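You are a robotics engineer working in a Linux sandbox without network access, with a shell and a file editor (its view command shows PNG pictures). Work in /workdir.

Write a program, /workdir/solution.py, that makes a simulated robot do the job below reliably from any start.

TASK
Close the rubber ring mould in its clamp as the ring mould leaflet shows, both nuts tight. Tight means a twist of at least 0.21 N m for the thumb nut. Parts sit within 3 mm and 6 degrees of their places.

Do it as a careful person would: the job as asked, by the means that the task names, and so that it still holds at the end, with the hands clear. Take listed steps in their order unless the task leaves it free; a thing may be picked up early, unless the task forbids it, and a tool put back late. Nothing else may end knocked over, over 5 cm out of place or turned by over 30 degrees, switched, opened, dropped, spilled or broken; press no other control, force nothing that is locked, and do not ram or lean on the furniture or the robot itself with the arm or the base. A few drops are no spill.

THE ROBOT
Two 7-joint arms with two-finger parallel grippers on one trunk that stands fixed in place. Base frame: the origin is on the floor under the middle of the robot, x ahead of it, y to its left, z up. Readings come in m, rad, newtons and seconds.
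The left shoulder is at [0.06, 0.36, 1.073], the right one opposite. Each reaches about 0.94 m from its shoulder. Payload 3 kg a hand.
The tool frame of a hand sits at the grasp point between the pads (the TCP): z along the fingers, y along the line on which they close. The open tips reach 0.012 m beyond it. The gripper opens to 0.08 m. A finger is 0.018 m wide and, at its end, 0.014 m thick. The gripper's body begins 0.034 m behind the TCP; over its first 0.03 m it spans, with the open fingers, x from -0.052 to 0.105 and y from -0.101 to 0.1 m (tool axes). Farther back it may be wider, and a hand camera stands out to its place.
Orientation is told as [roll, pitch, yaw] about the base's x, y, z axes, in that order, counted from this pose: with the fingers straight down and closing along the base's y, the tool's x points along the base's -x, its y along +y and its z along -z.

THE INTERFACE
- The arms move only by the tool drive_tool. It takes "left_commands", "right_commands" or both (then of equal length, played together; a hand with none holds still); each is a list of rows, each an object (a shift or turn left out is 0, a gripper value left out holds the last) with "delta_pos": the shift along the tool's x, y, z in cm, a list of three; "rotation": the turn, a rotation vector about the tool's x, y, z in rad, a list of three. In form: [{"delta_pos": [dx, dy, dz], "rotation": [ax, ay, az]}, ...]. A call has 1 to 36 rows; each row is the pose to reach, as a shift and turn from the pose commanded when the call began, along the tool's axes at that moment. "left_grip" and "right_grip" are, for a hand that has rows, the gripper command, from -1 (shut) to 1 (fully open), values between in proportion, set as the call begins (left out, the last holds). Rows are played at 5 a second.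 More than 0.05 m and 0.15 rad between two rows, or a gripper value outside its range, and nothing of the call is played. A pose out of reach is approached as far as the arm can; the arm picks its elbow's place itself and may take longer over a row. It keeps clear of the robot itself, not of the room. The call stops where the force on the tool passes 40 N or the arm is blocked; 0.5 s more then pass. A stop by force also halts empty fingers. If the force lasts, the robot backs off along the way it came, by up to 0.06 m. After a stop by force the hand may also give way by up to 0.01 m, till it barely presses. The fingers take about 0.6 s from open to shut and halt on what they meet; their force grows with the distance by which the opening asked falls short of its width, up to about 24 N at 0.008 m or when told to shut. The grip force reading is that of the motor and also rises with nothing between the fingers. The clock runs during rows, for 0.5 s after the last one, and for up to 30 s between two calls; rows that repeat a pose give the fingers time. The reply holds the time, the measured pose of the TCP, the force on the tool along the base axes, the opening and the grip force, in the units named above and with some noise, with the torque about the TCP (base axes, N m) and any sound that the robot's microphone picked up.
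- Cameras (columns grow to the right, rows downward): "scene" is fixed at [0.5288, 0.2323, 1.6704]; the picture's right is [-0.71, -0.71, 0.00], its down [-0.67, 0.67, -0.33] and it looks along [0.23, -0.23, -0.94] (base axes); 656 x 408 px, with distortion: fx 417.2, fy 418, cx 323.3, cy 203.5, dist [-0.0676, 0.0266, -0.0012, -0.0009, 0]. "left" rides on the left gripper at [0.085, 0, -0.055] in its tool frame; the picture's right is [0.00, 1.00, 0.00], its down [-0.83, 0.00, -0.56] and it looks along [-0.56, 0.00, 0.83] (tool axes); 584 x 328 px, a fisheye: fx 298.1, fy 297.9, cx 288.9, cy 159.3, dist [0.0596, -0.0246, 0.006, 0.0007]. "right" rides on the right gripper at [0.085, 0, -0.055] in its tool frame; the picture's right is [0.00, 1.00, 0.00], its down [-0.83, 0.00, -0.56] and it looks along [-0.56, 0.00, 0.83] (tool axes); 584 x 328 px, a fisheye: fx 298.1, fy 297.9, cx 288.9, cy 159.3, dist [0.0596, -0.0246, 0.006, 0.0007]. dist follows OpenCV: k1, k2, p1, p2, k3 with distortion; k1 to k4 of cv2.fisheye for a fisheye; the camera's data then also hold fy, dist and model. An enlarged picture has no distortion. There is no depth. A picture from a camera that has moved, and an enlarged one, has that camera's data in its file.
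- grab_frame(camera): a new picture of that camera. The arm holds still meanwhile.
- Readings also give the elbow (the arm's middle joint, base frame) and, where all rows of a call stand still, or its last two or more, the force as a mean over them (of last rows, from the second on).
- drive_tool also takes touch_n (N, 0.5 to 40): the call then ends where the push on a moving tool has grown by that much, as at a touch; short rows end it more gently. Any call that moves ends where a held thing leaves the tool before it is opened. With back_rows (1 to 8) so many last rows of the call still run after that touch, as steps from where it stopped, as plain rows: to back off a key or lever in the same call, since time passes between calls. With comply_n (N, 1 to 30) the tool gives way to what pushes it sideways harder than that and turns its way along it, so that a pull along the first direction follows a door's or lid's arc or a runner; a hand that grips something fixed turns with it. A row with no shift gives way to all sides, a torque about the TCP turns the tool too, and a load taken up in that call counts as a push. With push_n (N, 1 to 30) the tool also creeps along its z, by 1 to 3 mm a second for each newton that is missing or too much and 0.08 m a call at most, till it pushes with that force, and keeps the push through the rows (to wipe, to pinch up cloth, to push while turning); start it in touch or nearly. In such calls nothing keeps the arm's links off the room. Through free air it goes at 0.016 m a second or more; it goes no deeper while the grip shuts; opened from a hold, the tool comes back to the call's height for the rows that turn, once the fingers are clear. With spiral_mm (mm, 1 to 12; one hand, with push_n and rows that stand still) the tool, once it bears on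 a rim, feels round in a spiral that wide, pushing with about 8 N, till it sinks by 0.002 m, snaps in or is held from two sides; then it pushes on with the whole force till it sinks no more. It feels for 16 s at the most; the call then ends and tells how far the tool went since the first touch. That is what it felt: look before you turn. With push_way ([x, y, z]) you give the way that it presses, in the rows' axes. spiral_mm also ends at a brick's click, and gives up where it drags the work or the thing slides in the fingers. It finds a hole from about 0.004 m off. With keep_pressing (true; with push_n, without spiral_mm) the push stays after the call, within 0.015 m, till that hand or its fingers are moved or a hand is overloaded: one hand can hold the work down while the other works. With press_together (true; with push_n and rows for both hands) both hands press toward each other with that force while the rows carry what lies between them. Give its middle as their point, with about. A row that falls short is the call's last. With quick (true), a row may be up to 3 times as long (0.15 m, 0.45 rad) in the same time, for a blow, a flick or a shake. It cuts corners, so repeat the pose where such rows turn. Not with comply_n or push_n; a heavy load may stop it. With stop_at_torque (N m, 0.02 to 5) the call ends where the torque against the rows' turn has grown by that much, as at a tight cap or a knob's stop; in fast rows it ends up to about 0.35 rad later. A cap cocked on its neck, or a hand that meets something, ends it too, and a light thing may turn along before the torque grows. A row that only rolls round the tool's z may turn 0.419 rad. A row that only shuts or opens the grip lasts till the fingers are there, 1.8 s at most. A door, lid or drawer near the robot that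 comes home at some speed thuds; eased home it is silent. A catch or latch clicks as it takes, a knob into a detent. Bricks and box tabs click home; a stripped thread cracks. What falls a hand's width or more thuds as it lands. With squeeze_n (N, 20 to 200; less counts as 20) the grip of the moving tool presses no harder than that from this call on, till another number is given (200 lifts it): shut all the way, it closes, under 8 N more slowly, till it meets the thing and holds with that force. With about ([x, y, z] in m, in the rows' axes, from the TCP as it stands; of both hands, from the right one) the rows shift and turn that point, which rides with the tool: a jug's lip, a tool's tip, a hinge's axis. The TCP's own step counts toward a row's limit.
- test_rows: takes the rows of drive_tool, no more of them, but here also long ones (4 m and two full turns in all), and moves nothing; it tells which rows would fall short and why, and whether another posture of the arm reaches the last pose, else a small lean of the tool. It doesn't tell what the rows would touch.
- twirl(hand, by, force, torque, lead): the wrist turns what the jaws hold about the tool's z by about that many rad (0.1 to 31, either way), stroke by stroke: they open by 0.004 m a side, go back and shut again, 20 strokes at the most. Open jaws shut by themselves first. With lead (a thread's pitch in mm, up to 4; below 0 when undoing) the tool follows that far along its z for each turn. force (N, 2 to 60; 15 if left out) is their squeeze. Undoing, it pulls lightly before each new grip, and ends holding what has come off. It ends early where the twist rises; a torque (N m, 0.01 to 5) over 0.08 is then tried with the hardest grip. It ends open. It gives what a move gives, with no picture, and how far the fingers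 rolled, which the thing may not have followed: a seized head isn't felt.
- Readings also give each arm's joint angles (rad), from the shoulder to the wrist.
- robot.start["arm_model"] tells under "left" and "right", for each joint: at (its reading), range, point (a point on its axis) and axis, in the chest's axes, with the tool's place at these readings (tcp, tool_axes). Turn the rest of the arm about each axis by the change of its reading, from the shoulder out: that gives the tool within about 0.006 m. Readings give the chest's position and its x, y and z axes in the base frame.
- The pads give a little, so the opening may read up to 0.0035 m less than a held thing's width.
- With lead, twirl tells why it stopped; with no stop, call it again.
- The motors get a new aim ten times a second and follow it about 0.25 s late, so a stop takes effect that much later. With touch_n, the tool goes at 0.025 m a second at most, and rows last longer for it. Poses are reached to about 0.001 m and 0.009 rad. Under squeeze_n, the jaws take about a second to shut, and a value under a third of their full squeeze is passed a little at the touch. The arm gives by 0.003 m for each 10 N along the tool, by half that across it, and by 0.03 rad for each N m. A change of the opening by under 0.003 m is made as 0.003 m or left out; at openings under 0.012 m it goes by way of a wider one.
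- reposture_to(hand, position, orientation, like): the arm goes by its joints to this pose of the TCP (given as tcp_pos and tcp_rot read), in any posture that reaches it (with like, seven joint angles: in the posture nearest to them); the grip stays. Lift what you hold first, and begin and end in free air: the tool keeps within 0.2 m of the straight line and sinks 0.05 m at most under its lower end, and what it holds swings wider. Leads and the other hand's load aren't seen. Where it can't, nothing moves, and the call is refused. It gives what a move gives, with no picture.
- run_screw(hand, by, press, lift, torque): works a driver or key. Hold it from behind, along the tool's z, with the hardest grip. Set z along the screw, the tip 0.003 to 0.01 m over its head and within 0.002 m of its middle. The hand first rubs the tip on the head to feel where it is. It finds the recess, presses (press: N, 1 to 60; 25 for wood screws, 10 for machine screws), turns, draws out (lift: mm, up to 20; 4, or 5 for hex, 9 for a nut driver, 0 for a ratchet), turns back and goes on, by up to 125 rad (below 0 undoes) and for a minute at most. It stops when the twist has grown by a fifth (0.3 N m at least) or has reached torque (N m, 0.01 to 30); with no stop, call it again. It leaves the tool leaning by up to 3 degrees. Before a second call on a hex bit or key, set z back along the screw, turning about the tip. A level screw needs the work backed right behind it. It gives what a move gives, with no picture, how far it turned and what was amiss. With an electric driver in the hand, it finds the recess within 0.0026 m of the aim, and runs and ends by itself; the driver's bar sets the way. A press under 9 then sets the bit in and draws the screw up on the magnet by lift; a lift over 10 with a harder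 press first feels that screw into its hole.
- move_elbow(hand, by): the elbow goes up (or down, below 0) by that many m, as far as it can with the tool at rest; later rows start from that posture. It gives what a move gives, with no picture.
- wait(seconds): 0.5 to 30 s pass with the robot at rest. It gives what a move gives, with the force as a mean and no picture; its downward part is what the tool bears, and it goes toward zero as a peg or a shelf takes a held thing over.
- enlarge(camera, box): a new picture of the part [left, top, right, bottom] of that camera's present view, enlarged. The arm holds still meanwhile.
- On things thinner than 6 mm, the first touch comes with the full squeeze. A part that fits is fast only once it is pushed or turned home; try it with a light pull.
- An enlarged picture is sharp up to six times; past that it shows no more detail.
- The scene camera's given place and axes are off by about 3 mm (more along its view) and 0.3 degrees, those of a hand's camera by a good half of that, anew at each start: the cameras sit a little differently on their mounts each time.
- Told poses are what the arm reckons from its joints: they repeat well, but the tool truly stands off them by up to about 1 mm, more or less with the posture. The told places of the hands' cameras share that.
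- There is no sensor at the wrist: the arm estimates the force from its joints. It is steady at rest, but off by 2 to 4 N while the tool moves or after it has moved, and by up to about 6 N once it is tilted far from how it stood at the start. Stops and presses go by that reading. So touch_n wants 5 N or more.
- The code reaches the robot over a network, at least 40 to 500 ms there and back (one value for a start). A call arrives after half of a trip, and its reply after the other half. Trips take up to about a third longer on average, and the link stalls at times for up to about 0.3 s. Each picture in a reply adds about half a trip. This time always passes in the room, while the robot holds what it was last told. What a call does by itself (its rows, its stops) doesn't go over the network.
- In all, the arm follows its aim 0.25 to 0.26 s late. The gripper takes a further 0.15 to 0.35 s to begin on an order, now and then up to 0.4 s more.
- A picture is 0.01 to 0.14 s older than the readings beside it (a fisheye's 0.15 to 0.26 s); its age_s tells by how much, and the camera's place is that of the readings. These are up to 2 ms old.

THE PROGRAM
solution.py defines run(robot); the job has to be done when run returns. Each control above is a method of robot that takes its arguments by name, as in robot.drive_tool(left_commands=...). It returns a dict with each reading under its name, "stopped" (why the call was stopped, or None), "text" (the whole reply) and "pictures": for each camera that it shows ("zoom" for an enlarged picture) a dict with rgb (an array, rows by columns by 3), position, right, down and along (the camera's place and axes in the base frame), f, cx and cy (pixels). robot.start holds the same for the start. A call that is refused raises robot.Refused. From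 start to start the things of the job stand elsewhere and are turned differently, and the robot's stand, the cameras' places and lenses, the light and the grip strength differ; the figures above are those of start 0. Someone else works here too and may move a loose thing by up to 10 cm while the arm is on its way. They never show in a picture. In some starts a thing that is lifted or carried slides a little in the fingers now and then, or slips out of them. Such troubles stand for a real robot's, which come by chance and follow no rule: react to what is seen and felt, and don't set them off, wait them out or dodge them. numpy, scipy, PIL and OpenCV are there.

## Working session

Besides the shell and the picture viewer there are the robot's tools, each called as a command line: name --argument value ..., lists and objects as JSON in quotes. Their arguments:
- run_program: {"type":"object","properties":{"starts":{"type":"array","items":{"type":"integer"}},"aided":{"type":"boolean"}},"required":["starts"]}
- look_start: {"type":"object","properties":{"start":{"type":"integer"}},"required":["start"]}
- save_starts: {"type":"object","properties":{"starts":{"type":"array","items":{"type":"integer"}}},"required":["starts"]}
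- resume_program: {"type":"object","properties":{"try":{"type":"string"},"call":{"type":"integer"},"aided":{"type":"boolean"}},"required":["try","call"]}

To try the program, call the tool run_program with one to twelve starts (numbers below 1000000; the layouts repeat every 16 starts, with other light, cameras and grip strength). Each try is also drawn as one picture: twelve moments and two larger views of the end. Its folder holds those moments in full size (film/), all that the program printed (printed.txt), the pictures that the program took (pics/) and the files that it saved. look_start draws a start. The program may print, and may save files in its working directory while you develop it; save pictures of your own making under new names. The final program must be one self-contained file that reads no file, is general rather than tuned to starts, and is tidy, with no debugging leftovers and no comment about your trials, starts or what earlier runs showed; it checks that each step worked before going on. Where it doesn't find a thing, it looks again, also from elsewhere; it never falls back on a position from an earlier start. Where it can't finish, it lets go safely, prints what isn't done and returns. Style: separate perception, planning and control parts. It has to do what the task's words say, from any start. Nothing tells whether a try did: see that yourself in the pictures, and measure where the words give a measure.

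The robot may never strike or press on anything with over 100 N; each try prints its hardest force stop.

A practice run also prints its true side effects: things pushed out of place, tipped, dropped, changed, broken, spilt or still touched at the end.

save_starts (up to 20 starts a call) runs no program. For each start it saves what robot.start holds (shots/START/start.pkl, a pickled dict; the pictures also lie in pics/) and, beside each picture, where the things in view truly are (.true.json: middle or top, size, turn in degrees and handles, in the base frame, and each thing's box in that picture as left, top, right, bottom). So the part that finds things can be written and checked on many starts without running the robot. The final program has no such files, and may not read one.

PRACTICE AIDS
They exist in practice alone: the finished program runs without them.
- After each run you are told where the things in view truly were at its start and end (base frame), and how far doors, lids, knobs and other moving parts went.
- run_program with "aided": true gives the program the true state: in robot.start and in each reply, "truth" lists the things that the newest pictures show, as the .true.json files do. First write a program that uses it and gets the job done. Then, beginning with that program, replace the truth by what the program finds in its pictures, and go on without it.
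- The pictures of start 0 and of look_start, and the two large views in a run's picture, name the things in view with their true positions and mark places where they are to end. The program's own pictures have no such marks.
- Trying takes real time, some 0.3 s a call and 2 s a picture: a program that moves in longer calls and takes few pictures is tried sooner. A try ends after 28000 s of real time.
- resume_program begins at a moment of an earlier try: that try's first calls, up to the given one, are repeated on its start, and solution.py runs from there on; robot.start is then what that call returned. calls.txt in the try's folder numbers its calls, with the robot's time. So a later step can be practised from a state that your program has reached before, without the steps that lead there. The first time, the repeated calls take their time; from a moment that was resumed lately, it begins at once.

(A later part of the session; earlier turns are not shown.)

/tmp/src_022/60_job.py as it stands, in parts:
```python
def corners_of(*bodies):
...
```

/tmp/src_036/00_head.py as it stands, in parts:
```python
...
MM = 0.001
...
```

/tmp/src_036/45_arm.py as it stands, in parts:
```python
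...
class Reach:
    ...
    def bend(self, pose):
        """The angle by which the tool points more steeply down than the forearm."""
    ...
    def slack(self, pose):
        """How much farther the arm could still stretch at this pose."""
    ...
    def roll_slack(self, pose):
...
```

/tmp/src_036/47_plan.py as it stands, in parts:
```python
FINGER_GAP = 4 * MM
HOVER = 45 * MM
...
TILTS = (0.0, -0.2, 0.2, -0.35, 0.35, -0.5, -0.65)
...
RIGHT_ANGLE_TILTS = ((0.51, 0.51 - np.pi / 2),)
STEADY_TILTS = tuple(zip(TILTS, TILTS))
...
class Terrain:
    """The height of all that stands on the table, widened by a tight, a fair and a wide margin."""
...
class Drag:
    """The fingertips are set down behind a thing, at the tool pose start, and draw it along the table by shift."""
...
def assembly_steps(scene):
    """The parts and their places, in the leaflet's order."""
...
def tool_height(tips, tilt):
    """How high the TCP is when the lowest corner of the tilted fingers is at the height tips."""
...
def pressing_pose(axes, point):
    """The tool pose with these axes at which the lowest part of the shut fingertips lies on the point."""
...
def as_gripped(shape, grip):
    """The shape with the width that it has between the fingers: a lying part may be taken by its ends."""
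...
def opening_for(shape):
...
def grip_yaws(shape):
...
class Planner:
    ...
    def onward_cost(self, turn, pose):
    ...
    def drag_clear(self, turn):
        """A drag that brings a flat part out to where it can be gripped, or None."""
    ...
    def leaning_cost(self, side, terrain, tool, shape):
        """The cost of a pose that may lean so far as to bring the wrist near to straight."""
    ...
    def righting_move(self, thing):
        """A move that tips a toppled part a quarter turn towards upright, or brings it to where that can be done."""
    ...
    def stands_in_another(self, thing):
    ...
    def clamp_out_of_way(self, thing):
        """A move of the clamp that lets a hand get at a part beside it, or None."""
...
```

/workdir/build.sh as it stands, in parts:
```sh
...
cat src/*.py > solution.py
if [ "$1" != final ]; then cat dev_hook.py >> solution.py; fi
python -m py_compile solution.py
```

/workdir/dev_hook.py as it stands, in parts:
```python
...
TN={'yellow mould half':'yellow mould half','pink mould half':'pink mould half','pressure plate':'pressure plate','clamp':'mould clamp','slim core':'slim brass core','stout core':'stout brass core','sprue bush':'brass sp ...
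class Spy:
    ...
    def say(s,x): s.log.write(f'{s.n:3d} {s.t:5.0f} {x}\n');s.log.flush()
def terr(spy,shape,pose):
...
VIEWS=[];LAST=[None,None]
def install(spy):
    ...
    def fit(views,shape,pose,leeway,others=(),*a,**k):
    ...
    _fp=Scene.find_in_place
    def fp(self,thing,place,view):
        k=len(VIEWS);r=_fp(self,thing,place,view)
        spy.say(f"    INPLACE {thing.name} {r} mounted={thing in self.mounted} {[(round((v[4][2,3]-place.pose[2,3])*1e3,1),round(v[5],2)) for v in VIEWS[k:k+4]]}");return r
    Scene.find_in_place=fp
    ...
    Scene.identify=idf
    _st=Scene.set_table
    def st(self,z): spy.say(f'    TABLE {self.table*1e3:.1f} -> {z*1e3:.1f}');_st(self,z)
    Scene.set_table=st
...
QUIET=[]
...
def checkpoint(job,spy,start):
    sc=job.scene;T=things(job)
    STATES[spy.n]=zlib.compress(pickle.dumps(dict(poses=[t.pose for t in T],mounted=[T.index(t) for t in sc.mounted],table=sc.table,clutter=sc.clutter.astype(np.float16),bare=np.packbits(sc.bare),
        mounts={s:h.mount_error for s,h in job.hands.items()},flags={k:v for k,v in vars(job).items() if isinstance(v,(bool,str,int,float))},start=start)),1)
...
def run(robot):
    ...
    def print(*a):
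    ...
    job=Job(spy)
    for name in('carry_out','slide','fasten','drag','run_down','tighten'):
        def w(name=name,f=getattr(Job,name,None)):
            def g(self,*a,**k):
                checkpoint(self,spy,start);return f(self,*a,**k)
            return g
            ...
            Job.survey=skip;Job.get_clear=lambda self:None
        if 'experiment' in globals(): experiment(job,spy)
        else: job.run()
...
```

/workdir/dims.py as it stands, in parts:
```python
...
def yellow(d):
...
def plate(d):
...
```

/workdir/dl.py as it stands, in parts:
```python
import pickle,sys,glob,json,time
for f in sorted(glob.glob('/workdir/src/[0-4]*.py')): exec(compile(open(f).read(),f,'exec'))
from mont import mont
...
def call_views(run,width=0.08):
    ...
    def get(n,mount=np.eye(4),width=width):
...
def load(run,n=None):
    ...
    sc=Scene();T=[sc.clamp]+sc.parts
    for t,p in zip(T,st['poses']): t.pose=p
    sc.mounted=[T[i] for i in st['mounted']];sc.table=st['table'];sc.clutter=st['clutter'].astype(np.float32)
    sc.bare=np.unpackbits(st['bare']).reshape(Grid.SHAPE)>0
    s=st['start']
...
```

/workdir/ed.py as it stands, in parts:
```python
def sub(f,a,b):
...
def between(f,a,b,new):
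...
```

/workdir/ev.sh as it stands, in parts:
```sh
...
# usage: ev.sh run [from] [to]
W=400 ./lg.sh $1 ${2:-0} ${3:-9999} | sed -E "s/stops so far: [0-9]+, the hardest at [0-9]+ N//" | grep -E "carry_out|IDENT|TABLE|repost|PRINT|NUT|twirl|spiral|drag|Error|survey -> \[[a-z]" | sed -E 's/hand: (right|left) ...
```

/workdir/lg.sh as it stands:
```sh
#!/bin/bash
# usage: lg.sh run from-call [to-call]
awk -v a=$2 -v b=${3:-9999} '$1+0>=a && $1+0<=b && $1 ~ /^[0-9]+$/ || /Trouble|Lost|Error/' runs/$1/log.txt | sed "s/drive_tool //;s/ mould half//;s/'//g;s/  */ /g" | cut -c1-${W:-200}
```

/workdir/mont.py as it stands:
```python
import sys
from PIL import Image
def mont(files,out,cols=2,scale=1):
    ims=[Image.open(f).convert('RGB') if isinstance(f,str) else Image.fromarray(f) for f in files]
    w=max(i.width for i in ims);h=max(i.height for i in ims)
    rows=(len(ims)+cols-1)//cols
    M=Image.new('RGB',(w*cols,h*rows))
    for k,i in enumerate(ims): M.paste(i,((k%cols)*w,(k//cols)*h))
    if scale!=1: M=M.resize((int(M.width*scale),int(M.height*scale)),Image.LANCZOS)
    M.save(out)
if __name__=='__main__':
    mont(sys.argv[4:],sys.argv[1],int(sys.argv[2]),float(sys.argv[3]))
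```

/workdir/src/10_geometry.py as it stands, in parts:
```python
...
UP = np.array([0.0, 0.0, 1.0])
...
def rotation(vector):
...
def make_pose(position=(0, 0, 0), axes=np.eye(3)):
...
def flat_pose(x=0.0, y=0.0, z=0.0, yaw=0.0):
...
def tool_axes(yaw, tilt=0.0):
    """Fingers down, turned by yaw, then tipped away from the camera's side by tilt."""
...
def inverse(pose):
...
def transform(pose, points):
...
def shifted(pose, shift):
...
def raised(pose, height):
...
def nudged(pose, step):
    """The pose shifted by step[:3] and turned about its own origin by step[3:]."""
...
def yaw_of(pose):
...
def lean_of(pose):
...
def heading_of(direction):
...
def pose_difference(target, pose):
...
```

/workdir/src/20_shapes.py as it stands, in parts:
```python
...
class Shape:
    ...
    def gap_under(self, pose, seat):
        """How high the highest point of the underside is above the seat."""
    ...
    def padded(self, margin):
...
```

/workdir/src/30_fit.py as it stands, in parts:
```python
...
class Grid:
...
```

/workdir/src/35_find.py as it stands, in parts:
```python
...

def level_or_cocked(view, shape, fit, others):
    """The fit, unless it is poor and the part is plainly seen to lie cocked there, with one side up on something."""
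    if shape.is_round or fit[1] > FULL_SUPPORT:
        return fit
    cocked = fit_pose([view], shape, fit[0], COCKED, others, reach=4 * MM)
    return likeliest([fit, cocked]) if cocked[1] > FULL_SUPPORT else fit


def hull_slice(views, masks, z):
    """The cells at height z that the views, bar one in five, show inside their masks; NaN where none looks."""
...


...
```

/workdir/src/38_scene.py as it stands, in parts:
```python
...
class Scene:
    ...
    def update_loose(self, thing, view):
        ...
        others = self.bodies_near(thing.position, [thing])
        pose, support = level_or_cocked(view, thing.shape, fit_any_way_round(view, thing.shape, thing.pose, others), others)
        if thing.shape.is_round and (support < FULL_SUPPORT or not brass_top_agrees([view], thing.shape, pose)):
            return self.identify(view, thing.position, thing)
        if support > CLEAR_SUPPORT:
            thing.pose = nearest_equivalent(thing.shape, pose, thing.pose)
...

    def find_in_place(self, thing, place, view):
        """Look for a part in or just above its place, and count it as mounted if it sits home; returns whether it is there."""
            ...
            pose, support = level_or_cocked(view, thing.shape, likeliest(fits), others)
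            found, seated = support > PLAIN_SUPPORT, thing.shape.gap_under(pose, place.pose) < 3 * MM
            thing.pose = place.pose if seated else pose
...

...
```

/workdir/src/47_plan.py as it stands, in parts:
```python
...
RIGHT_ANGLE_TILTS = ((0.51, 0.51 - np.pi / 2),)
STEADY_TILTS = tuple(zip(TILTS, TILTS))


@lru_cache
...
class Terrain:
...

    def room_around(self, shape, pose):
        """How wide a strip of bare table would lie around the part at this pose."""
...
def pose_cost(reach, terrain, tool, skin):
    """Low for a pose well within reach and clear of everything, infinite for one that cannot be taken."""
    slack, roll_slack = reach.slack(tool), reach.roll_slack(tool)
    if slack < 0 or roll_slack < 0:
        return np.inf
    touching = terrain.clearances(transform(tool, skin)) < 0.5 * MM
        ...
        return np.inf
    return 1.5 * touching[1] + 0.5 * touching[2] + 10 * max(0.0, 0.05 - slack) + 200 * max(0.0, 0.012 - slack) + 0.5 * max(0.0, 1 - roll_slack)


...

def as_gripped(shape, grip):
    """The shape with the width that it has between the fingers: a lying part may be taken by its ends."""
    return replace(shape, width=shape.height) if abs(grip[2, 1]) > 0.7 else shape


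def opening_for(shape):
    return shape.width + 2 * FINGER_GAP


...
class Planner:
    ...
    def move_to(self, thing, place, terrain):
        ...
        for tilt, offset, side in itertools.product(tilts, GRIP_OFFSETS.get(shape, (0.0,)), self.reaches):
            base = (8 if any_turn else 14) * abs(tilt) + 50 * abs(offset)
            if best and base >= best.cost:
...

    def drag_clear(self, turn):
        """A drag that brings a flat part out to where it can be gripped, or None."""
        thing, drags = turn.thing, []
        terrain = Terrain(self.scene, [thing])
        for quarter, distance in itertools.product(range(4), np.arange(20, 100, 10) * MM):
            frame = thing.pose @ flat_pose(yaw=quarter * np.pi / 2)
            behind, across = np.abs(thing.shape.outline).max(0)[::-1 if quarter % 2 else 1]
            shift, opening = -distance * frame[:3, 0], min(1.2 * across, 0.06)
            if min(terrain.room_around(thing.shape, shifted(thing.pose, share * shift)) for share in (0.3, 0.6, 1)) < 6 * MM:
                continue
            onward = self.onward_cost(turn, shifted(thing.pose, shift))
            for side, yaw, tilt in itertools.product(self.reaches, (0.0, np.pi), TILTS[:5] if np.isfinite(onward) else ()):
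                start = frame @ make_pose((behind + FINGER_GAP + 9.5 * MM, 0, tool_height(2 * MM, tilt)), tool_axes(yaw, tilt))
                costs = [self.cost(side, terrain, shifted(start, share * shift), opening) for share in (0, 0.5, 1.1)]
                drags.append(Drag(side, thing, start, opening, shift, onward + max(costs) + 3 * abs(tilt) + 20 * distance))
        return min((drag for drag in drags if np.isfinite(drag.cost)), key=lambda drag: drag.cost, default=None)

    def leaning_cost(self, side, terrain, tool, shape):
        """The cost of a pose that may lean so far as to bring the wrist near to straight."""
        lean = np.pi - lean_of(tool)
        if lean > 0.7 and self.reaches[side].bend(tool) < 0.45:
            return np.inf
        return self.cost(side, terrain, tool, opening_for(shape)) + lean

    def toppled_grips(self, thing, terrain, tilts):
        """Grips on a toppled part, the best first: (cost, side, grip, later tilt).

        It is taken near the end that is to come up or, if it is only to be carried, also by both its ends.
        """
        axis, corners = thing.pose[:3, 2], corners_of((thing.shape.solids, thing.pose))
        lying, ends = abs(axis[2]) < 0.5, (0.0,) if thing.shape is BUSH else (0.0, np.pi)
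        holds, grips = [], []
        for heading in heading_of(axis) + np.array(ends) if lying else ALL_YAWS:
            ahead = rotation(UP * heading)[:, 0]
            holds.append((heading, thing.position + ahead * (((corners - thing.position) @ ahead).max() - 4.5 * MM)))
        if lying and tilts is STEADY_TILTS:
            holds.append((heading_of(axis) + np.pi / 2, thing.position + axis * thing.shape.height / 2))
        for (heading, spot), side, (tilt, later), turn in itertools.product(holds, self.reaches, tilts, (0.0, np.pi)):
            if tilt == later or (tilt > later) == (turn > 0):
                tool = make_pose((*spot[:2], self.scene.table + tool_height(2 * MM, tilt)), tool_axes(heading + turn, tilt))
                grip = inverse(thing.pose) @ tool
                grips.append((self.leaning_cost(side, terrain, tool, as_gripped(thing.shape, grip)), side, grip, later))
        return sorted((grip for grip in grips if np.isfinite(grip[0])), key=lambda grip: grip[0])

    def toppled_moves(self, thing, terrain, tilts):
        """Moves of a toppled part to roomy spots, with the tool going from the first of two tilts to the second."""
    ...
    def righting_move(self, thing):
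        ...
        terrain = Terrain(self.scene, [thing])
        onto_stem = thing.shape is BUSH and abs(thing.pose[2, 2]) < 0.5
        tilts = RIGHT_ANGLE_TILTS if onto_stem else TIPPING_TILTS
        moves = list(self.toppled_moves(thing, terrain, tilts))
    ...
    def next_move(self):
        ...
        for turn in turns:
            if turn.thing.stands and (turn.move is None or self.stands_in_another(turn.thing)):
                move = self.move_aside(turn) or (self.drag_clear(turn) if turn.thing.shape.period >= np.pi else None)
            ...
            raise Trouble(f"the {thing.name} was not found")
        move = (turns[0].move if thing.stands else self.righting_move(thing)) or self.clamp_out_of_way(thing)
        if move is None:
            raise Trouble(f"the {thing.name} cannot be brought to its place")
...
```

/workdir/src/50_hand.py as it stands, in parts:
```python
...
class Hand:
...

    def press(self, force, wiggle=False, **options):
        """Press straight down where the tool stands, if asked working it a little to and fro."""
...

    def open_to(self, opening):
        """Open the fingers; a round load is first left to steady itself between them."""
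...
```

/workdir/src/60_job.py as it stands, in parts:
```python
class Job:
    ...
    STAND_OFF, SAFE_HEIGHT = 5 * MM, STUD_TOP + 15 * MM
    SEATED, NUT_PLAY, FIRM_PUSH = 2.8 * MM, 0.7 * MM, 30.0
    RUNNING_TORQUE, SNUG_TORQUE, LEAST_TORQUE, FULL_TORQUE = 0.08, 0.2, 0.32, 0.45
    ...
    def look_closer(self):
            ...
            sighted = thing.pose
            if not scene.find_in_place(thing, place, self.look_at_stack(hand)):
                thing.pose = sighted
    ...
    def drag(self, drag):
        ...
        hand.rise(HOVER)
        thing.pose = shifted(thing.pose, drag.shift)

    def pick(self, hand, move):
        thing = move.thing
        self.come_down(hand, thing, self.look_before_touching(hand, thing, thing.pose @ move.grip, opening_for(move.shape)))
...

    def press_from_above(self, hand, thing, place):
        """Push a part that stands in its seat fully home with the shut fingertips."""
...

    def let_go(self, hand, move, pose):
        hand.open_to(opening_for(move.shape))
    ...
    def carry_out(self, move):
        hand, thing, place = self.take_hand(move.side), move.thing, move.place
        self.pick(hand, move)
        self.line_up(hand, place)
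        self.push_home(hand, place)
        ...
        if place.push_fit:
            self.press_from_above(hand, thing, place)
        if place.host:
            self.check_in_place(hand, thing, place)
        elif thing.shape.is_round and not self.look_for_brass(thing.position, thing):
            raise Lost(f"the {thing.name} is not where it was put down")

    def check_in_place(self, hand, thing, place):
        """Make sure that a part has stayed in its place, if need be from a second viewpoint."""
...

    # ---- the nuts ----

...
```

View /workdir/v/a.png

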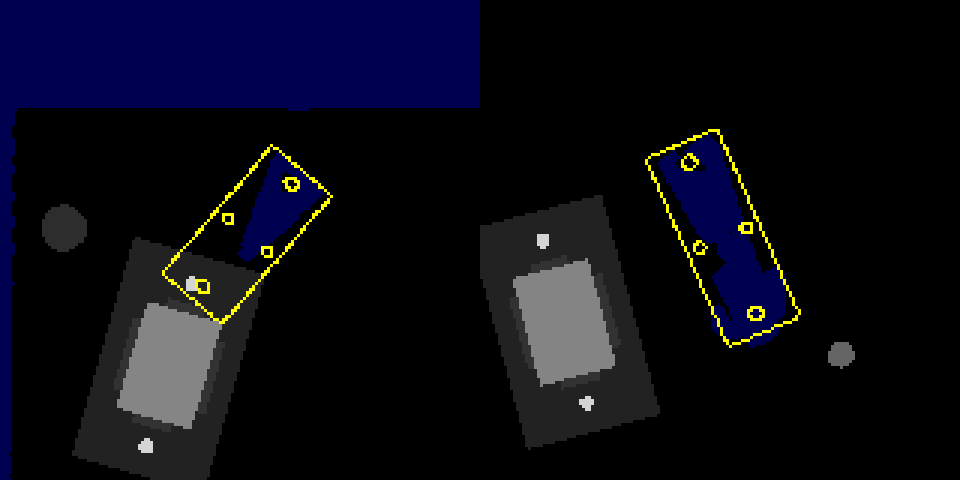

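```bash
cd /workdir && cat /tmp/p.py /tmp/q2.py; W=230 ./lg.sh 036_start81 268 296 | grep -v "fit " | cut -c1-190; python - <<'E'
from dl import *
c,g=call_views('036_start81');print([n for n in c if 270<n<330]);mont([g(n).rgb for n in c if 277<=n<=296][:6],'v/a.png',3,.9)
E
```

```text
import sys; sys.path.insert(0,'/workdir')
from dl import *
def scene_of(s):
    T=truth(s);sc=Scene();_,sc.clutter,sc.bare=pickle.load(open(f'/tmp/sc{s}.pkl','rb'));sc.table=.74
    for t in [sc.clamp]+sc.parts:
        k=[i for i,(a,b) in enumerate(T) if a is t.shape][0];t.pose=T.pop(k)[1]
    d=pickle.load(open(f'shots/{s}/start.pkl','rb'))
    return sc,Planner(sc,{k:Reach(d['arm_model'][k],np.array(d['chest position'])) for k in('left','right')})
def fmt(m):
    t=m.thing.pose@m.grip
    return f"{(chr(83)+chr(76)+chr(32)) if m.slides else str()}{m.thing.name[:3]}:{m.side[0]}{'' if m.place.host else '>'+str((m.place.pose[:2,3]-m.thing.position[:2]).round(2))+str(round(wrapped(yaw_of(m.place.pose)-yaw_of(m.thing.pose)),1))}{'t%.2f'%(np.pi-lean_of(t)) if np.pi-lean_of(t)>.01 else ''} {m.cost:.1f}"
if __name__=='__main__':
  for s in range(int(sys.argv[1]),int(sys.argv[2])):
    sc,P=scene_of(s);t0=time.time();o=[]
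    try:
        m=P.clamp_move()
        if m: o.append(fmt(m));sc.clamp.pose=m.place.pose
        while len(sc.mounted)<8 and len(o)<16:
            m=P.next_move()
            if isinstance(m,Drag): o.append(f'DRAG {m.thing.name} {m.side} {m.shift} t{np.pi-lean_of(m.start):.2f} {m.cost:.1f}');m.thing.pose=shifted(m.thing.pose,m.shift);continue
            o.append(fmt(m));m.thing.pose=m.place.pose
            if m.place.host: sc.mounted.append(m.thing)
    except Trouble as e: o.append(str(e))
    print(s,' | '.join(o),round(time.time()-t0,1))
import sys; sys.path.insert(0,'/tmp'); sys.path.insert(0,'/workdir')
from p import *
rng=np.random.default_rng(100+int(sys.argv[1]))
for s in range(int(sys.argv[1]),16,2):
  for name,ri in (('stout',0),('slim',0),('slim',0),('bush',0),('bush',1)):
    sc,P=scene_of(s);t=getattr(sc,name);t0=time.time()
    m=P.clamp_move()
    if m: sc.clamp.pose=m.place.pose
    home=t.position[:2].copy()
    for th,pl in assembly_steps(sc):
        if th is t: break
        th.pose=pl.pose;sc.mounted.append(th)
    ter=Terrain(sc,[t])
    for _ in range(400):
        p=home+(sc.clamp.position[:2]-home)*rng.uniform(0,.7)+rng.normal(0,.05,2)
        t.pose=flat_pose(*p,.74,rng.uniform(0,6.28))@t.shape.rests[ri]
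        if ter.room[Grid.cells(corners_of((t.shape.solids,t.pose)))].min()>.0005: break
    o=[];t0=time.time()
    for k in range(6):
        if t.stands: break
        try: m=P.next_move()
        except Trouble: m=None
        if m is None: o.append(f"NONE p={t.position} room={Terrain(sc,[t]).room[Grid.cells(corners_of((t.shape.solids,t.pose)))].min():.3f} slack={P.upright_slacks(t.position)} grips={len(P.toppled_grips(t,Terrain(sc,[t]),STEADY_TILTS))}");break
        if m.thing is not t:
            o.append('['+m.thing.name+']');sc.put(m.thing,m.place.pose if isinstance(m,Move) else shifted(m.thing.pose,m.shift));continue
        o.append(f"{m.side[0]}{'E' if m.shape is not t.shape else ''}{[round(np.pi-lean_of(x),2) for x in m.tools]} {np.linalg.norm(m.place.pose[:2,3]-t.position[:2]):.2f} c{m.cost:.1f}")
        q=m.place.pose;l=lean_of(q)
        if l<.5 or (l>2.6 and name!='bush'): t.pose=flat_pose(*q[:2,3],.74)
        elif l>2.6: t.pose=q
        else: t.pose=flat_pose(*transform(q,UP*t.shape.height*.6)[:2],.74,heading_of(q[:3,2]))@t.shape.rests[0]
    print(s,name,ri,' | '.join(o),round(time.time()-t0,1),flush=True)
268 947 NUT ok=True play=0.21 []
268 947 carry_out sprue bush right cost=0.0 host=pink tilt=[0.0, 0.0]
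269 952 r n=18 {right_grip: -0.4} p=[ 639.3 -107.3 819. ] F=[0.7 0.2 1.3] Mz=0.11 w=24.1/0 j3=0.19 j7=-0.52 ez=1.28 | 
271 953 r n=4 {} p=[ 638.6 -106.7 791.5] F=[0.6 0.3 2.3] Mz=0.14 w=24.1/0 j3=0.17 j7=-0.51 ez=1.27 | 
272 956 r n=7 {touch_n: 7.0} p=[ 638.7 -106.7 774.5] F=[0.5 1. 1.8] Mz=0.15 w=24.1/0 j3=0.17 j7=-0.51 ez=1.26 | 
273 957 r n=1 {right_grip: -1.0} p=[ 638.7 -106.7 774.6] F=[0.5 0.9 1.8] Mz=0.17 w=14.9/41 j3=0.17 j7=-0.51 ez=1.26 | 
273 957 line_up 
274 958 r n=4 {} p=[ 638.3 -106.6 789.1] F=[-0.2 -0.1 0.2] Mz=-0.01 w=14.9/41 j3=0.17 j7=-0.51 ez=1.27 | 
275 962 r n=15 {} p=[594.6 36.9 856.6] F=[ 0.1 -1.2 1.1] Mz=0.16 w=14.9/41 j3=0.25 j7=-0.35 ez=1.28 | 
277 964 r n=6 {} p=[647.7 9.4 841.5] F=[ 0.7 -1.4 0.6] Mz=0.11 w=14.9/41 j3=0.22 j7=-0.43 ez=1.25 | 
278 964 MEAS slid=[-0.2 -0.5 0.2] off=[ 0.3 -0.6 35.4] r=[-0.4 -0.3 -0. ]
278 964 push_home 
279 966 r n=3 {} p=[647.8 9. 830.6] F=[ 0.3 -0.8 0.5] Mz=0.25 w=14.9/41 j3=0.22 j7=-0.43 ez=1.25 | 
280 968 r n=10 {touch_n: 7.0} p=[648.1 10. 815.7] F=[ 1.8 -0.6 -1. ] Mz=0.24 w=14.9/41 j3=0.22 j7=-0.43 ez=1.24 | stopped in row 8 (right hand): TOUCH
281 970 r n=5 {push_n: 12.0} p=[648.4 10.4 814.2] F=[-0.8 -3.6 9.5] Mz=0.13 w=14.9/41 j3=0.22 j7=-0.42 ez=1.24 | 
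282 970 MEAS slid=[-0.2 -0.6 -0.1] off=[0.9 0.4 8.1] r=[-1.2 0.5 -0. ]
282 970 let_go 
283 974 r n=12 {right_grip: -0.54} p=[648.4 10.4 814.1] F=[-0.5 -0.9 1.2] Mz=0.10 w=18.8/0 j3=0.22 j7=-0.42 ez=1.24 | 
284 975 r n=1 {right_grip: -0.4} p=[648.4 10.4 814.1] F=[-0.3 -1. 1. ] Mz=0.09 w=23.8/0 j3=0.22 j7=-0.42 ez=1.24 | 
285 977 r n=8 {} p=[647.6 10.2 853. ] F=[-0.6 -1.4 0.1] Mz=-0.10 w=23.8/0 j3=0.23 j7=-0.43 ez=1.26 | 
286 978 r n=3 {} p=[648.3 11. 858.7] F=[-1.6 -1.1 0.3] Mz=-0.05 w=23.8/0 j3=0.23 j7=-0.43 ez=1.26 | 
286 978 press_from_above 
287 980 r n=1 {right_grip: -1.0} p=[648.3 11. 858.7] F=[-1.4 -1. 0.4] Mz=-0.04 w=0.0/32 j3=0.23 j7=-0.43 ez=1.26 | 
288 981 r n=4 {} p=[647.3 9. 831.1] F=[-0.8 -1.1 0.7] Mz=0.21 w=0.0/32 j3=0.22 j7=-0.43 ez=1.25 | 
289 987 r n=25 {touch_n: 30.0} p=[648.2 10.1 821.9] F=[-1.1 -0.3 1.3] Mz=0.19 w=0.0/32 j3=0.22 j7=-0.43 ez=1.24 | stopped in row 25 (right hand): TOUCH
290 991 r n=17 {push_n: 30.0} p=[648.5 10.3 820. ] F=[-8.4 -4.7 29.8] Mz=0.14 w=0.0/32 j3=0.22 j7=-0.42 ez=1.24 | 
291 993 r n=8 {} p=[647.3 8.4 849.5] F=[-0.1 -1.2 -0.2] Mz=-0.12 w=0.0/32 j3=0.23 j7=-0.43 ez=1.26 | 
292 994 r n=3 {} p=[648.6 11.2 865.5] F=[ 0.4 -0.8 0.4] Mz=0.01 w=0.0/32 j3=0.24 j7=-0.44 ez=1.26 | 
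293 994 INPLACE sprue bush True mounted=False [(np.float64(3.3), 0.7), (np.float64(3.4), 0.69), (np.float64(6.3), 0.52), (np.float64(6.4), 0.49)]
293 994 carry_out sprue bush right cost=0.0 host=pink tilt=[0.0, 0.0]
294 998 r n=15 {right_grip: -0.4} p=[649.4 9.9 854.1] F=[-1.2 -0.8 1.6] Mz=0.00 w=24.1/0 j3=-0.01 j7=0.76 ez=1.26 | 
295 998 IDENT sprue bush False [(sprue bush, array([649.2, 10.2, 776.1]), 0, )]
295 998 PRINT Set back: the sprue bush is not where it was.
296 1003 r n=19 {right_grip: 1.0} p=[ 379.3 -499.2 1073.4] F=[-0.2 0.1 1.6] Mz=0.05 w=79.9/0 j3=-0.41 j7=-0.16 ez=1.37 | 
[276, 278, 282, 293, 295, 299, 301, 304, 306, 309, 311, 313, 316, 318, 320, 322, 324, 326, 328]
```

View /workdir/v/a.png

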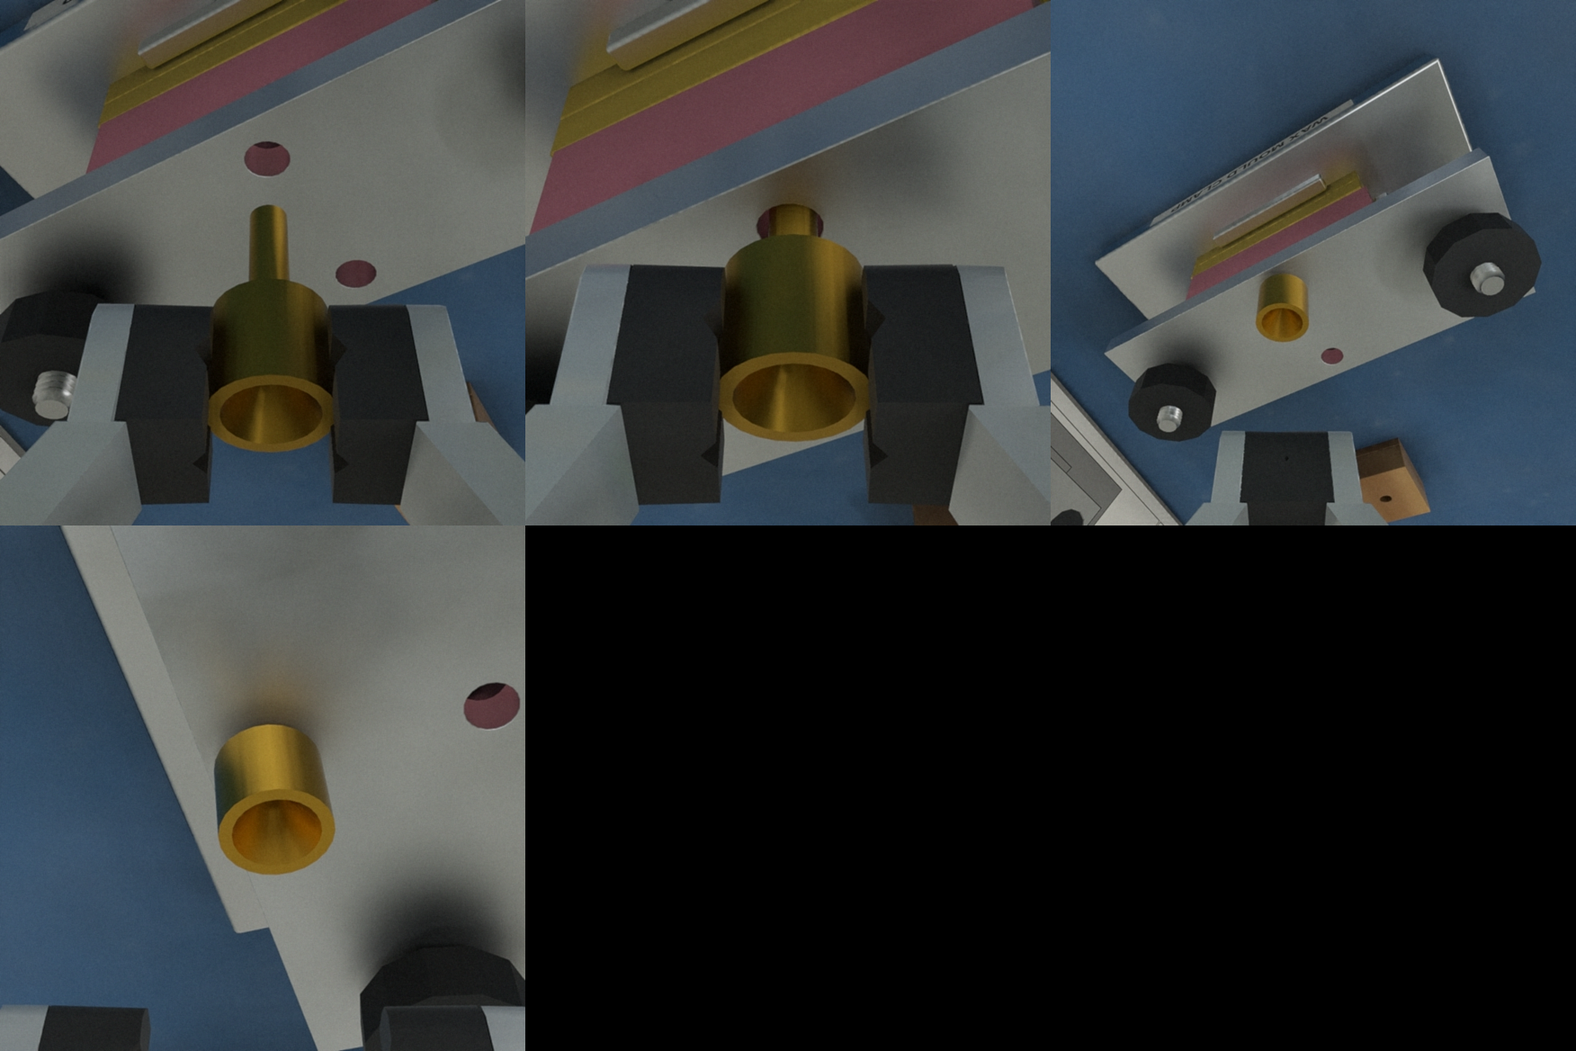

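```bash
cd /workdir && python - <<'E'
from dl import *
sc,P,views=load('036_start81',293)
V=views(293,295)+views(316)+views(318)+views(320)
pl=assembly_steps(sc)[-1][1].pose
for VV in (V[:2],):
  p,s=fit_pose(VV,BUSH,raised(pl,.002),ASTRAY[:5]+(1e-3,),sc.bodies([sc.bush]),reach=3*MM)
  print(s,pose_difference(p,pl)[:3]*1e3,np.degrees(pose_difference(p,pl)[3:]),transform(p,UP*.034)-transform(pl,UP*.034),pl[:3,3]*1e3,np.degrees(yaw_of(pl)))
print('plate hole',transform(sc.plate.pose,[(0,.017,0),(0,-.017,0)])*1e3, 'yellow',transform(sc.yellow.pose,(0,-.017,0))*1e3)
E
for r in runs/03[16]_* runs/029*; do echo -n "${r#runs/} "; awk '/MEAS/{m=$0} /press_from_above/{f=1; match(m,/off=\[[^]]*\]/); printf "%s ", substr(m,RSTART,RLENGTH)} f&&/30.0\}/{match($0,/p=\[[^]]*\] F=\[[^]]*\]/); s=substr($0,RSTART,RLENGTH); gsub(/ +/," ",s); printf "%s ", s} f&&/INPLACE/{match($0,/\[\(.*/); printf "%s", substr($0,RSTART+12,14); exit}' $r/log.txt; echo; done
```

```text
0.9490175247192383 [ 0.22 -0.33  1.93] [-4.01  4.04  0.  ] [0. 0. 0.] [647.54   9.69 772.79] 3.479371738121973
plate hole [[646.17  43.89 785.26]
 [648.68   9.98 785.25]] yellow [649.09   9.61 752.7 ]
031_start66 off=[ 0.6 -0.2  7.7] p=[594.3 38.4 818.1] F=[0.5 0.7 6.7] p=[594.5 38.3 816.8] F=[-5.6 8.1 30.1] (-0.7), 0.98),
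031_start67 off=[-1.3  0.5 -0.4] p=[571.6 -58.5 817.5] F=[-6.4 4.6 25. ] p=[571.8 -58.8 816.7] F=[-7.9 6.2 29.9] (-0.7), 0.34),
031_start68 off=[0.2 0.4 4.4] p=[734.9 134.8 818.1] F=[-3.8 7.5 20.7] p=[734.9 135.2 816.9] F=[-7.7 8.8 29.6] (-1.1), 0.98),
031_start71 off=[-0.1  0.2  0.6] p=[669.6 37.7 816.9] F=[-9.1 4.2 27. ] p=[669.8 37.5 816.5] F=[-10.6 7.3 31.3] (-0.5), 0.97),
031_start72 
031_start73 off=[-0.4 -0.5  8.6] p=[705.9 60.2 816.8] F=[-4.3 3.4 25. ] p=[705.8 60.2 816.3] F=[-9.3 5.6 31.7] (0.0), 0.98), 
031_start74 off=[ 0.  -0.1  5.9] p=[617.7 103.3 818.4] F=[-1.9 -3.7 4.9] p=[617.8 103.2 817.3] F=[-8.1 -1.3 28.3] (0.2), 0.98), 
031_start75 off=[0.4 0.  7.7] p=[666.6 -15.4 818.3] F=[-8. 7.9 23.7] p=[666.6 -15.7 816.4] F=[-10.9 8.4 30.7] (-0.9), 0.98),
031_start76 off=[0.5 0.3 7.6] p=[676.2 -77.1 818.3] F=[-5.7 -2.9 24.2] p=[676.2 -77. 817.1] F=[-5.1 -1.4 28.6] (-0.7), 0.93),
031_start77 
031_start78 off=[ 0.5  0.6 -0. ] p=[612.2 -83.5 817.9] F=[-9. -4.4 29. ] p=[612.1 -83.5 817.2] F=[-7.9 -5.4 30.8] (-0.3), 0.97),
031_start80 off=[0.1 0.1 5. ] p=[734.4 -79.7 819.4] F=[-3.8 -4.5 19.8] p=[734.6 -79.6 818.6] F=[-8.9 -6.8 30.2] (-1.0), 0.95),
036_start81 off=[0.9 0.4 8.1] p=[648.2 10.1 821.9] F=[-1.1 -0.3 1.3] p=[648.5 10.3 820. ] F=[-8.4 -4.7 29.8] (3.3), 0.7), (
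036_start82 off=[ 0.9 -0.8  5.8] p=[596.3 39.7 817.9] F=[-1.4 2. 4.7] p=[596.9 39.4 816.8] F=[-6. 8.6 30. ] (-0.3), 0.98),
036_start83 off=[-0.1 -0.3  6.3] p=[568.4 -52.9 817.9] F=[-0.5 -1.2 8.5] p=[568.7 -52.8 816.6] F=[-5.8 -5.1 30.6] (-0.6), 0.97),
036_start84 off=[-0.6 -0.1  7.5] p=[737.1 131.6 817.1] F=[-6.4 -0.2 22.4] p=[738.2 131.4 816.5] F=[-9.8 0.9 30.4] (-0.1), 0.99),
036_start85 
036_start86 off=[-3.5  1.7  0.9] p=[ 701.1 -102.3 819.4] F=[-4.2 2.6 17.2] p=[ 701.6 -102.7 819.1] F=[-8.3 8. 31.3] (-0.6), 0.91),
036_start87 
036_start88 off=[0.3 1.  6.5] p=[547.3 15.1 818.1] F=[ 0.1 -1.9 5.4] p=[547.6 15.4 816.6] F=[-9.4 -6. 30. ] (0.1), 0.98), 
029_start64 off=[0.4 0.3 4.5] p=[736.7 -11.4 821.6] F=[-1.7 -2.2 21.6] (1.3), 0.91), 
029_start69 off=[-1.2 -0.1  0.7] p=[694.8 -19.2 817.9] F=[-5.1 4.5 23.7] (-0.3), 0.97),
029_start70 off=[ 1.2 -0.1  7. ] p=[707. -16.1 825.1] F=[-6.8 4.4 26. ] p=[705.3 -15.7 819.4] F=[-9. 4. 30.8] (-0.7), 0.89),
029_start79 off=[ 0.6 -0.2  7. ] p=[789.6 -32.2 823.8] F=[-4.6 4.7 21. ] p=[789.3 -32.5 819.9] F=[-10.1 6. 30.2] (-2.5), 0.98),
```

```bash
cd /workdir && (cd /tmp && rm -rf old && mkdir old && cd old && cp -r /tmp/src_036 src && sed 's#/workdir/src#/tmp/old/src#' /workdir/dl.py > dl.py && sed "s#sys.path.insert(0,'/workdir')#sys.path[:0]=['/tmp/old','/workdir']#" /tmp/p.py > p.py) && python - <<'E'
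from ed import *
f='src/35_find.py'
between(f,'def level_or_cocked','def hull_slice','''def level_or_cocked(view, shape, fit, others):
    """The fit, unless it is poor and the part is plainly seen to lie cocked there, with one side up on something."""
    if fit[1] > FULL_SUPPORT:
        return fit
    cocked = fit_resting([view], shape, fit[0], COCKED, others)
    return likeliest([fit, cocked]) if cocked[1] > FULL_SUPPORT else fit


''')
f='src/38_scene.py'
sub(f,'''        pose, support = level_or_cocked(view, thing.shape, fit_any_way_round(view, thing.shape, thing.pose, others), others)
        if thing.shape.is_round and (support < FULL_SUPPORT or not brass_top_agrees([view], thing.shape, pose)):
            return self.identify(view, thing.position, thing)
''','''        pose, support = fit = fit_any_way_round(view, thing.shape, thing.pose, others)
        if thing.shape.is_round and (support <= FULL_SUPPORT or not brass_top_agrees([view], thing.shape, pose)):
            return self.identify(view, thing.position, thing)
        pose, support = level_or_cocked(view, thing.shape, fit, others)
''')
sub(f,'def find_in_place(self, thing, place, view):','def find_in_place(self, thing, place, view, tolerance):')
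sub(f,'thing.shape.gap_under(pose, place.pose) < 3 * MM','thing.shape.gap_under(pose, place.pose) < tolerance')
f='src/50_hand.py'
between(f,'    def press(','    def open_to','''    def press(self, force, wiggle=False, shift=(0, 0, 0), **options):
        """Press straight down where the tool stands, if asked shifting it and working it a little to and fro."""
        steps = np.diag([1 * MM, 1 * MM, 0, 0, 0, 0.025])[[5, 0, 1]] if wiggle else []
        middle = shifted(self.pose, shift)
        poses = [nudged(middle, sign * step) for step in steps for sign in (1, 1, -1, -1)]
        self.play(poses + [middle] * 5, push_n=force, push_way=(-UP @ self.pose[:3, :3]).tolist(), **options)

''')
f='src/60_job.py'
between(f,'    def press_from_above','    def let_go','''    def press_from_above(self, move, axes):
        """Push a part that stands in its seat fully home with the shut fingertips, drawing its top upright."""
        hand, place = self.take_hand(move.side), move.place
        top, wanted = (transform(pose, UP * move.shape.height) for pose in (move.thing.pose, place.pose))
        tool = pressing_pose(axes, (*top[:2], wanted[2]))
        hand.travel(raised(tool, HOVER), self.terrain(), 0.0)
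        hand.feel_down(raised(tool, place.push_fit + 3 * MM), place.push_fit + 16 * MM, self.FIRM_PUSH, 1 * MM)
        hand.press(self.FIRM_PUSH, wiggle=True, shift=(wanted - top) * (1, 1, 0))
        hand.rise(HOVER)

    def seat_firmly(self, move):
        axes = self.hands[move.side].pose[:3, :3]
        for tolerance in (self.FULLY_SEATED, self.FULLY_SEATED, self.SEATED):
            if move.thing not in self.scene.mounted:
                self.press_from_above(move, axes)
                self.check_in_place(move, tolerance)

''')
sub(f,'''            self.press_from_above(hand, thing, place)
        if place.host:
            self.check_in_place(hand, thing, place)
        elif thing.shape.is_round and not self.look_for_brass(thing.position, thing):
            raise Lost(f"the {thing.name} is not where it was put down")
''','''            self.seat_firmly(move)
        elif place.host:
            self.check_in_place(move, self.SEATED)
        elif thing.shape.is_round:
            if not self.look_for_brass(thing.position, thing):
                raise Lost(f"the {thing.name} is not where it was put down")
        elif not stood:
            self.search_for(thing)
''')
sub(f,'''        hand, thing, place = self.take_hand(move.side), move.thing, move.place
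        self.pick(hand, move)
''','''        hand, thing, place, stood = self.take_hand(move.side), move.thing, move.place, move.thing.stands
        self.pick(hand, move)
''')
between(f,'    def check_in_place','    # ---- the nuts','''    def check_in_place(self, move, tolerance):
        """Make sure that a part has stayed in its place, if need be from a second viewpoint."""
        hand, thing, place = self.hands[move.side], move.thing, move.place
        if not self.scene.find_in_place(thing, place, self.look_at_stack(hand), tolerance):
            hand = self.bring_camera(place.pose[:3, 3]) or hand
            if not self.scene.find_in_place(thing, place, self.look_at_stack(hand), tolerance):
                raise Lost(f"the {thing.name} has not stayed in its place")

''')
sub(f,'scene.find_in_place(thing, place, self.look_at_stack(hand)):','scene.find_in_place(thing, place, self.look_at_stack(hand), self.SEATED):')
sub(f,'SEATED, NUT_PLAY, FIRM_PUSH = 2.8 * MM, 0.7 * MM, 30.0','SEATED, FULLY_SEATED, NUT_PLAY, FIRM_PUSH = 2.8 * MM, 1.2 * MM, 0.7 * MM, 30.0')
sub(f,'''        thing.pose = shifted(thing.pose, drag.shift)
''','''        thing.pose = shifted(thing.pose, drag.shift)
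        if lean_of(thing.pose) > 0.05:
            self.search_for(thing)
''')
f='src/47_plan.py'
sub(f,'''    if slack < 0 or roll_slack < 0:
''','''    if slack < 0 or roll_slack < 0 or (lean > 0.7 and reach.bend(tool) < 0.45):
''')
sub(f,'    slack, roll_slack = reach.slack(tool), reach.roll_slack(tool)\n','    slack, roll_slack, lean = reach.slack(tool), reach.roll_slack(tool), np.pi - lean_of(tool)\n')
sub(f,'''    return 1.5 * touching[1] + 0.5 * touching[2] + 10 * max(0.0, 0.05 - slack) + 200 * max(0.0, 0.012 - slack) + 0.5 * max(0.0, 1 - roll_slack)
''','''    strain = 10 * max(0.0, 0.05 - slack) + 200 * max(0.0, 0.012 - slack) + 0.5 * max(0.0, 1 - roll_slack)
    return 1.5 * touching[1] + 0.5 * touching[2] + strain + lean
''')
sub(f,'"""Low for a pose well within','"""Low for an upright pose well within')
sub(f,'(8 if any_turn else 14)','(6 if any_turn else 12)')
between(f,'def as_gripped','def opening_for','''def as_gripped(shape, grip):
    """The shape with the width that it has between the fingers: a toppled part may be taken by its ends."""
    span = np.ptp(corners_of((shape.solids, inverse(grip)))[:, 1])
    return replace(shape, width=span, soft=False) if span > shape.width + 2 * MM and shape is not CLAMP else shape


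''')
between(f,'    def drag_clear','    def toppled_moves','''    def drag_clear(self, turn):
        """A drag that brings a flat part out to where it can be gripped, and off whatever it leans on; or None."""
        thing, table, drags = turn.thing, self.scene.table, []
        terrain = Terrain(self.scene, [thing])
        skin, core = (transform(thing.pose, thing.shape.padded(margin)[0].skin(4 * MM)) for margin in (0.0, -3 * MM))
        flat = flat_pose(*skin.mean(0)[:2], table, yaw_of(thing.pose))
        for quarter, distance in itertools.product(range(4), np.arange(20, 200, 10) * MM):
            frame = flat @ flat_pose(yaw=quarter * np.pi / 2)
            local, shift = transform(inverse(frame), skin), -distance * frame[:3, 0]
            stages = np.linspace(0, 1.1, int(distance / (8 * MM)) + 1)[:, None] * shift
            if terrain.room_around(thing.shape, shifted(flat, shift)) < 6 * MM or terrain.engulfs(core + stages[:, None]):
                continue
            onward, (behind, across, _) = self.onward_cost(turn, shifted(flat, shift)), local.max(0)
            opening, rear_top = float(np.clip(2 * across - 21 * MM, 0.0, 0.06)), local[local[:, 0] > behind - 5 * MM, 2].max()
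            for side, yaw, tilt in itertools.product(self.reaches, (0.0, np.pi), TILTS[:5] if np.isfinite(onward) else ()):
                for tips in (height for height in DRAG_HEIGHTS if height < rear_top - 4 * MM):
                    start = frame @ make_pose((behind + FINGER_GAP + 9.5 * MM, 0, tool_height(tips, tilt)), tool_axes(yaw, tilt))
                    if np.isfinite(self.cost(side, terrain, start, opening)):
                        cost = max(self.cost(side, terrain, shifted(start, stage), opening) for stage in stages)
                        drags.append(Drag(side, thing, start, opening, shift, onward + cost + 2 * abs(tilt) + 20 * (distance + tips)))
        return min((drag for drag in drags if np.isfinite(drag.cost)), key=lambda drag: drag.cost, default=None)

    def toppled_grips(self, thing, terrain, tilts):
        """Grips on a toppled part, the best first: (cost, side, grip, later tilt).

        It is taken near the end that is to come up or, if it is only to be carried, also by both its ends.
        """
        shape, axis, corners = thing.shape, thing.pose[:3, 2], corners_of((thing.shape.solids, thing.pose))
        middle, lying = transform(thing.pose, UP * shape.height / 2), abs(axis[2]) < 0.5
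        floor, top = corners[:, 2].min() + lying * abs(axis[2]) * shape.height / 2, corners[:, 2].max()
        holds, grips = [], []
        for heading in heading_of(axis) + np.pi * np.arange(1 + shape.reversible) if lying else yaw_of(thing.pose) + np.array(grip_yaws(shape)):
            ahead = rotation(UP * heading)[:, 0]
            holds.append((heading, middle + ahead * (((corners - middle) @ ahead).max() - 4.5 * MM)))
        if lying and shape.is_round and tilts is STEADY_TILTS:
            holds.append((heading_of(axis) + np.pi / 2, middle))
        for (heading, spot), side, (tilt, later), turn in itertools.product(holds, self.reaches, tilts, (0.0, np.pi)):
            tool = make_pose((*spot[:2], max(floor + tool_height(2 * MM, tilt), top - 20 * MM)), tool_axes(heading + turn, tilt))
            grip = inverse(thing.pose) @ tool
            opening = opening_for(as_gripped(shape, grip))
            if (tilt == later or (tilt > later) == (turn > 0)) and opening - as_gripped(shape, grip).width > FINGER_GAP:
                grips.append((self.cost(side, terrain, tool, opening), side, grip, later))
        return sorted((grip for grip in grips if np.isfinite(grip[0])), key=lambda grip: grip[0])

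''')
sub(f,'self.leaning_cost(side, terrain, tool, as_gripped(thing.shape, grip))','self.cost(side, terrain, tool, opening_for(as_gripped(thing.shape, grip)))')
sub(f,'    return shape.width + 2 * FINGER_GAP\n','    return min(shape.width + 2 * FINGER_GAP, FULL_OPENING)\n')
sub(f,'''        onto_stem = thing.shape is BUSH and abs(thing.pose[2, 2]) < 0.5
        tilts = RIGHT_ANGLE_TILTS if onto_stem else''','''        onto_narrow_foot = thing.shape is BUSH if abs(thing.pose[2, 2]) < 0.5 else thing.shape.soft
        tilts = RIGHT_ANGLE_TILTS if onto_narrow_foot else''')
sub(f,'STEADY_TILTS = tuple(zip(TILTS, TILTS))\n','STEADY_TILTS = tuple(zip(TILTS, TILTS))\nDRAG_HEIGHTS = (2 * MM, BASE_TOP + 2 * MM, RIB_TOP + 2 * MM)\n')
sub(f,'''    def room_around''','''    def engulfs(self, points):
        return bool((points[..., 2] < self.table + self.heights[Grid.cells(points)]).any())

    def room_around''')
sub(f,'''            if turn.thing.stands and (turn.move is None or self.stands_in_another(turn.thing)):''','''            if turn.thing.stands and (turn.move is None or self.stands_in_another(turn.thing)):''')
sub(f,'''        move = (turns[0].move if thing.stands else self.righting_move(thing)) or self.clamp_out_of_way(thing)
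''','''        move = turns[0].move if thing.stands else self.drag_clear(turns[0]) if thing.shape is PLATE else self.righting_move(thing)
        move = move or self.clamp_out_of_way(thing)
''')
f='dev_hook.py'
sub(f,'def fp(self,thing,place,view):','def fp(self,thing,place,view,tol):')
sub(f,'r=_fp(self,thing,place,view)','r=_fp(self,thing,place,view,tol)')
sub(f,"{[(round((v[4][2,3]-place.pose[2,3])*1e3,1),round(v[5],2)) for v in VIEWS[k:k+4]]}","{[(round(float(v[4][2,3]-place.pose[2,3])*1e3,1),round(float(np.degrees(lean_of(v[4])))),round(v[5],2)) for v in VIEWS[k:k+2]+VIEWS[-1:]]}")
sub(f,"    _st=Scene.set_table\n","""    _fa=Scene.find_astray
    def fa(self,thing,views,spot):
        QUIET.append(1);r=_fa(self,thing,views,spot);QUIET.pop()
        spy.say(f"    ASTRAY {thing.name} v{len(views)} spot={spot[:2]*1e3} {r} "+(f"mid={transform(thing.pose,UP*thing.shape.height/2)*1e3} lean={np.degrees(lean_of(thing.pose)):.0f} roll={np.degrees(np.arcsin(thing.pose[2,1])):.0f} {terr(spy,thing.shape,thing.pose)} " if r else '')+str([(t['centre'],t['tilt']) for t in (spy.truth or []) if t['name']==TN[thing.name]]))
        if r: fit_pose(views,thing.shape,thing.pose,ON_TABLE,self.bodies([thing]))
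        return r
    Scene.find_astray=fa
    _st=Scene.set_table
""")
sub(f,"for name in('carry_out','slide','fasten','drag','run_down','tighten'):","for name in('carry_out','slide','fasten','drag','run_down','tighten','take_stock','search_for'):")
sub(f,"                checkpoint(self,spy,start);return","                self.scene.clutter is None or checkpoint(self,spy,start);return")
sub(f,"dict(poses=[t.pose for t in T],","dict(poses=[t.pose for t in T],lost=[t.lost_at for t in T],")
sub(f,"    for t,p in zip(T,st['poses']): t.pose=p\n","    for t,p in zip(T,st['poses']): t.pose=p\n    for t,p in zip(T,st.get('lost',())): t.lost_at=p\n")
sub(f,"        if 'experiment' in globals()","        if 'chaos' in globals(): chaos(job,spy)\n        if 'experiment' in globals()")
E
sed -i 's/IDENT|TABLE/IDENT|ASTRAY|CHAOS|TABLE/' ev.sh
(python /tmp/old/p.py 0 16 > /tmp/po.txt 2>&1 &  python /tmp/p.py 0 16 > /tmp/pn.txt 2>&1; wait); python - <<'E'
import re
for a,b in zip(open('/tmp/po.txt'),open('/tmp/pn.txt')):
    f=lambda s:re.sub(r' [0-9.]+$','',s.strip())
    print('same',a.split()[-1],b.split()[-1]) if f(a)==f(b) else print(a+b,end='')
E
```

```text
same 5.1 5.3
same 8.0 8.1
2 yel:r 3.0 | sto:r 0.0 | sli:l 0.1 | pin:l 0.0 | pre:r 0.0 | thu:l 0.0 | thu:l 0.0 | spr:l 0.0 0.6
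2 yel:r 3.0 | sto:r 0.0 | sli:l 0.1 | pin:l 0.0 | pre:r 0.0 | thu:l 0.0 | thu:r 0.0 | spr:l 0.0 0.7
same 0.6 0.7
same 0.6 0.6
same 4.9 5.0
same 3.1 3.3
same 0.6 0.6
same 0.7 0.7
same 1.1 1.2
same 0.6 0.6
same 1.0 1.0
12 DRAG pressure plate right [-0.04  0.   -0.  ] t0.35 2.5 | yel:r 2.4 | sto:r 0.0 | sli:r 0.1 | pin:r 0.2 | pre:r 0.0 | thu:r 0.0 | thu:r 0.0 | spr:r 0.0 0.9
12 DRAG pressure plate right [-0.04  0.   -0.  ] t0.35 2.6 | yel:r 2.4 | sto:r 0.0 | sli:r 0.1 | pin:r 0.2 | pre:r 0.0 | thu:r 0.0 | thu:r 0.0 | spr:r 0.0 1.0
same 1.1 1.3
same 0.6 0.6
same 3.1 3.2
```

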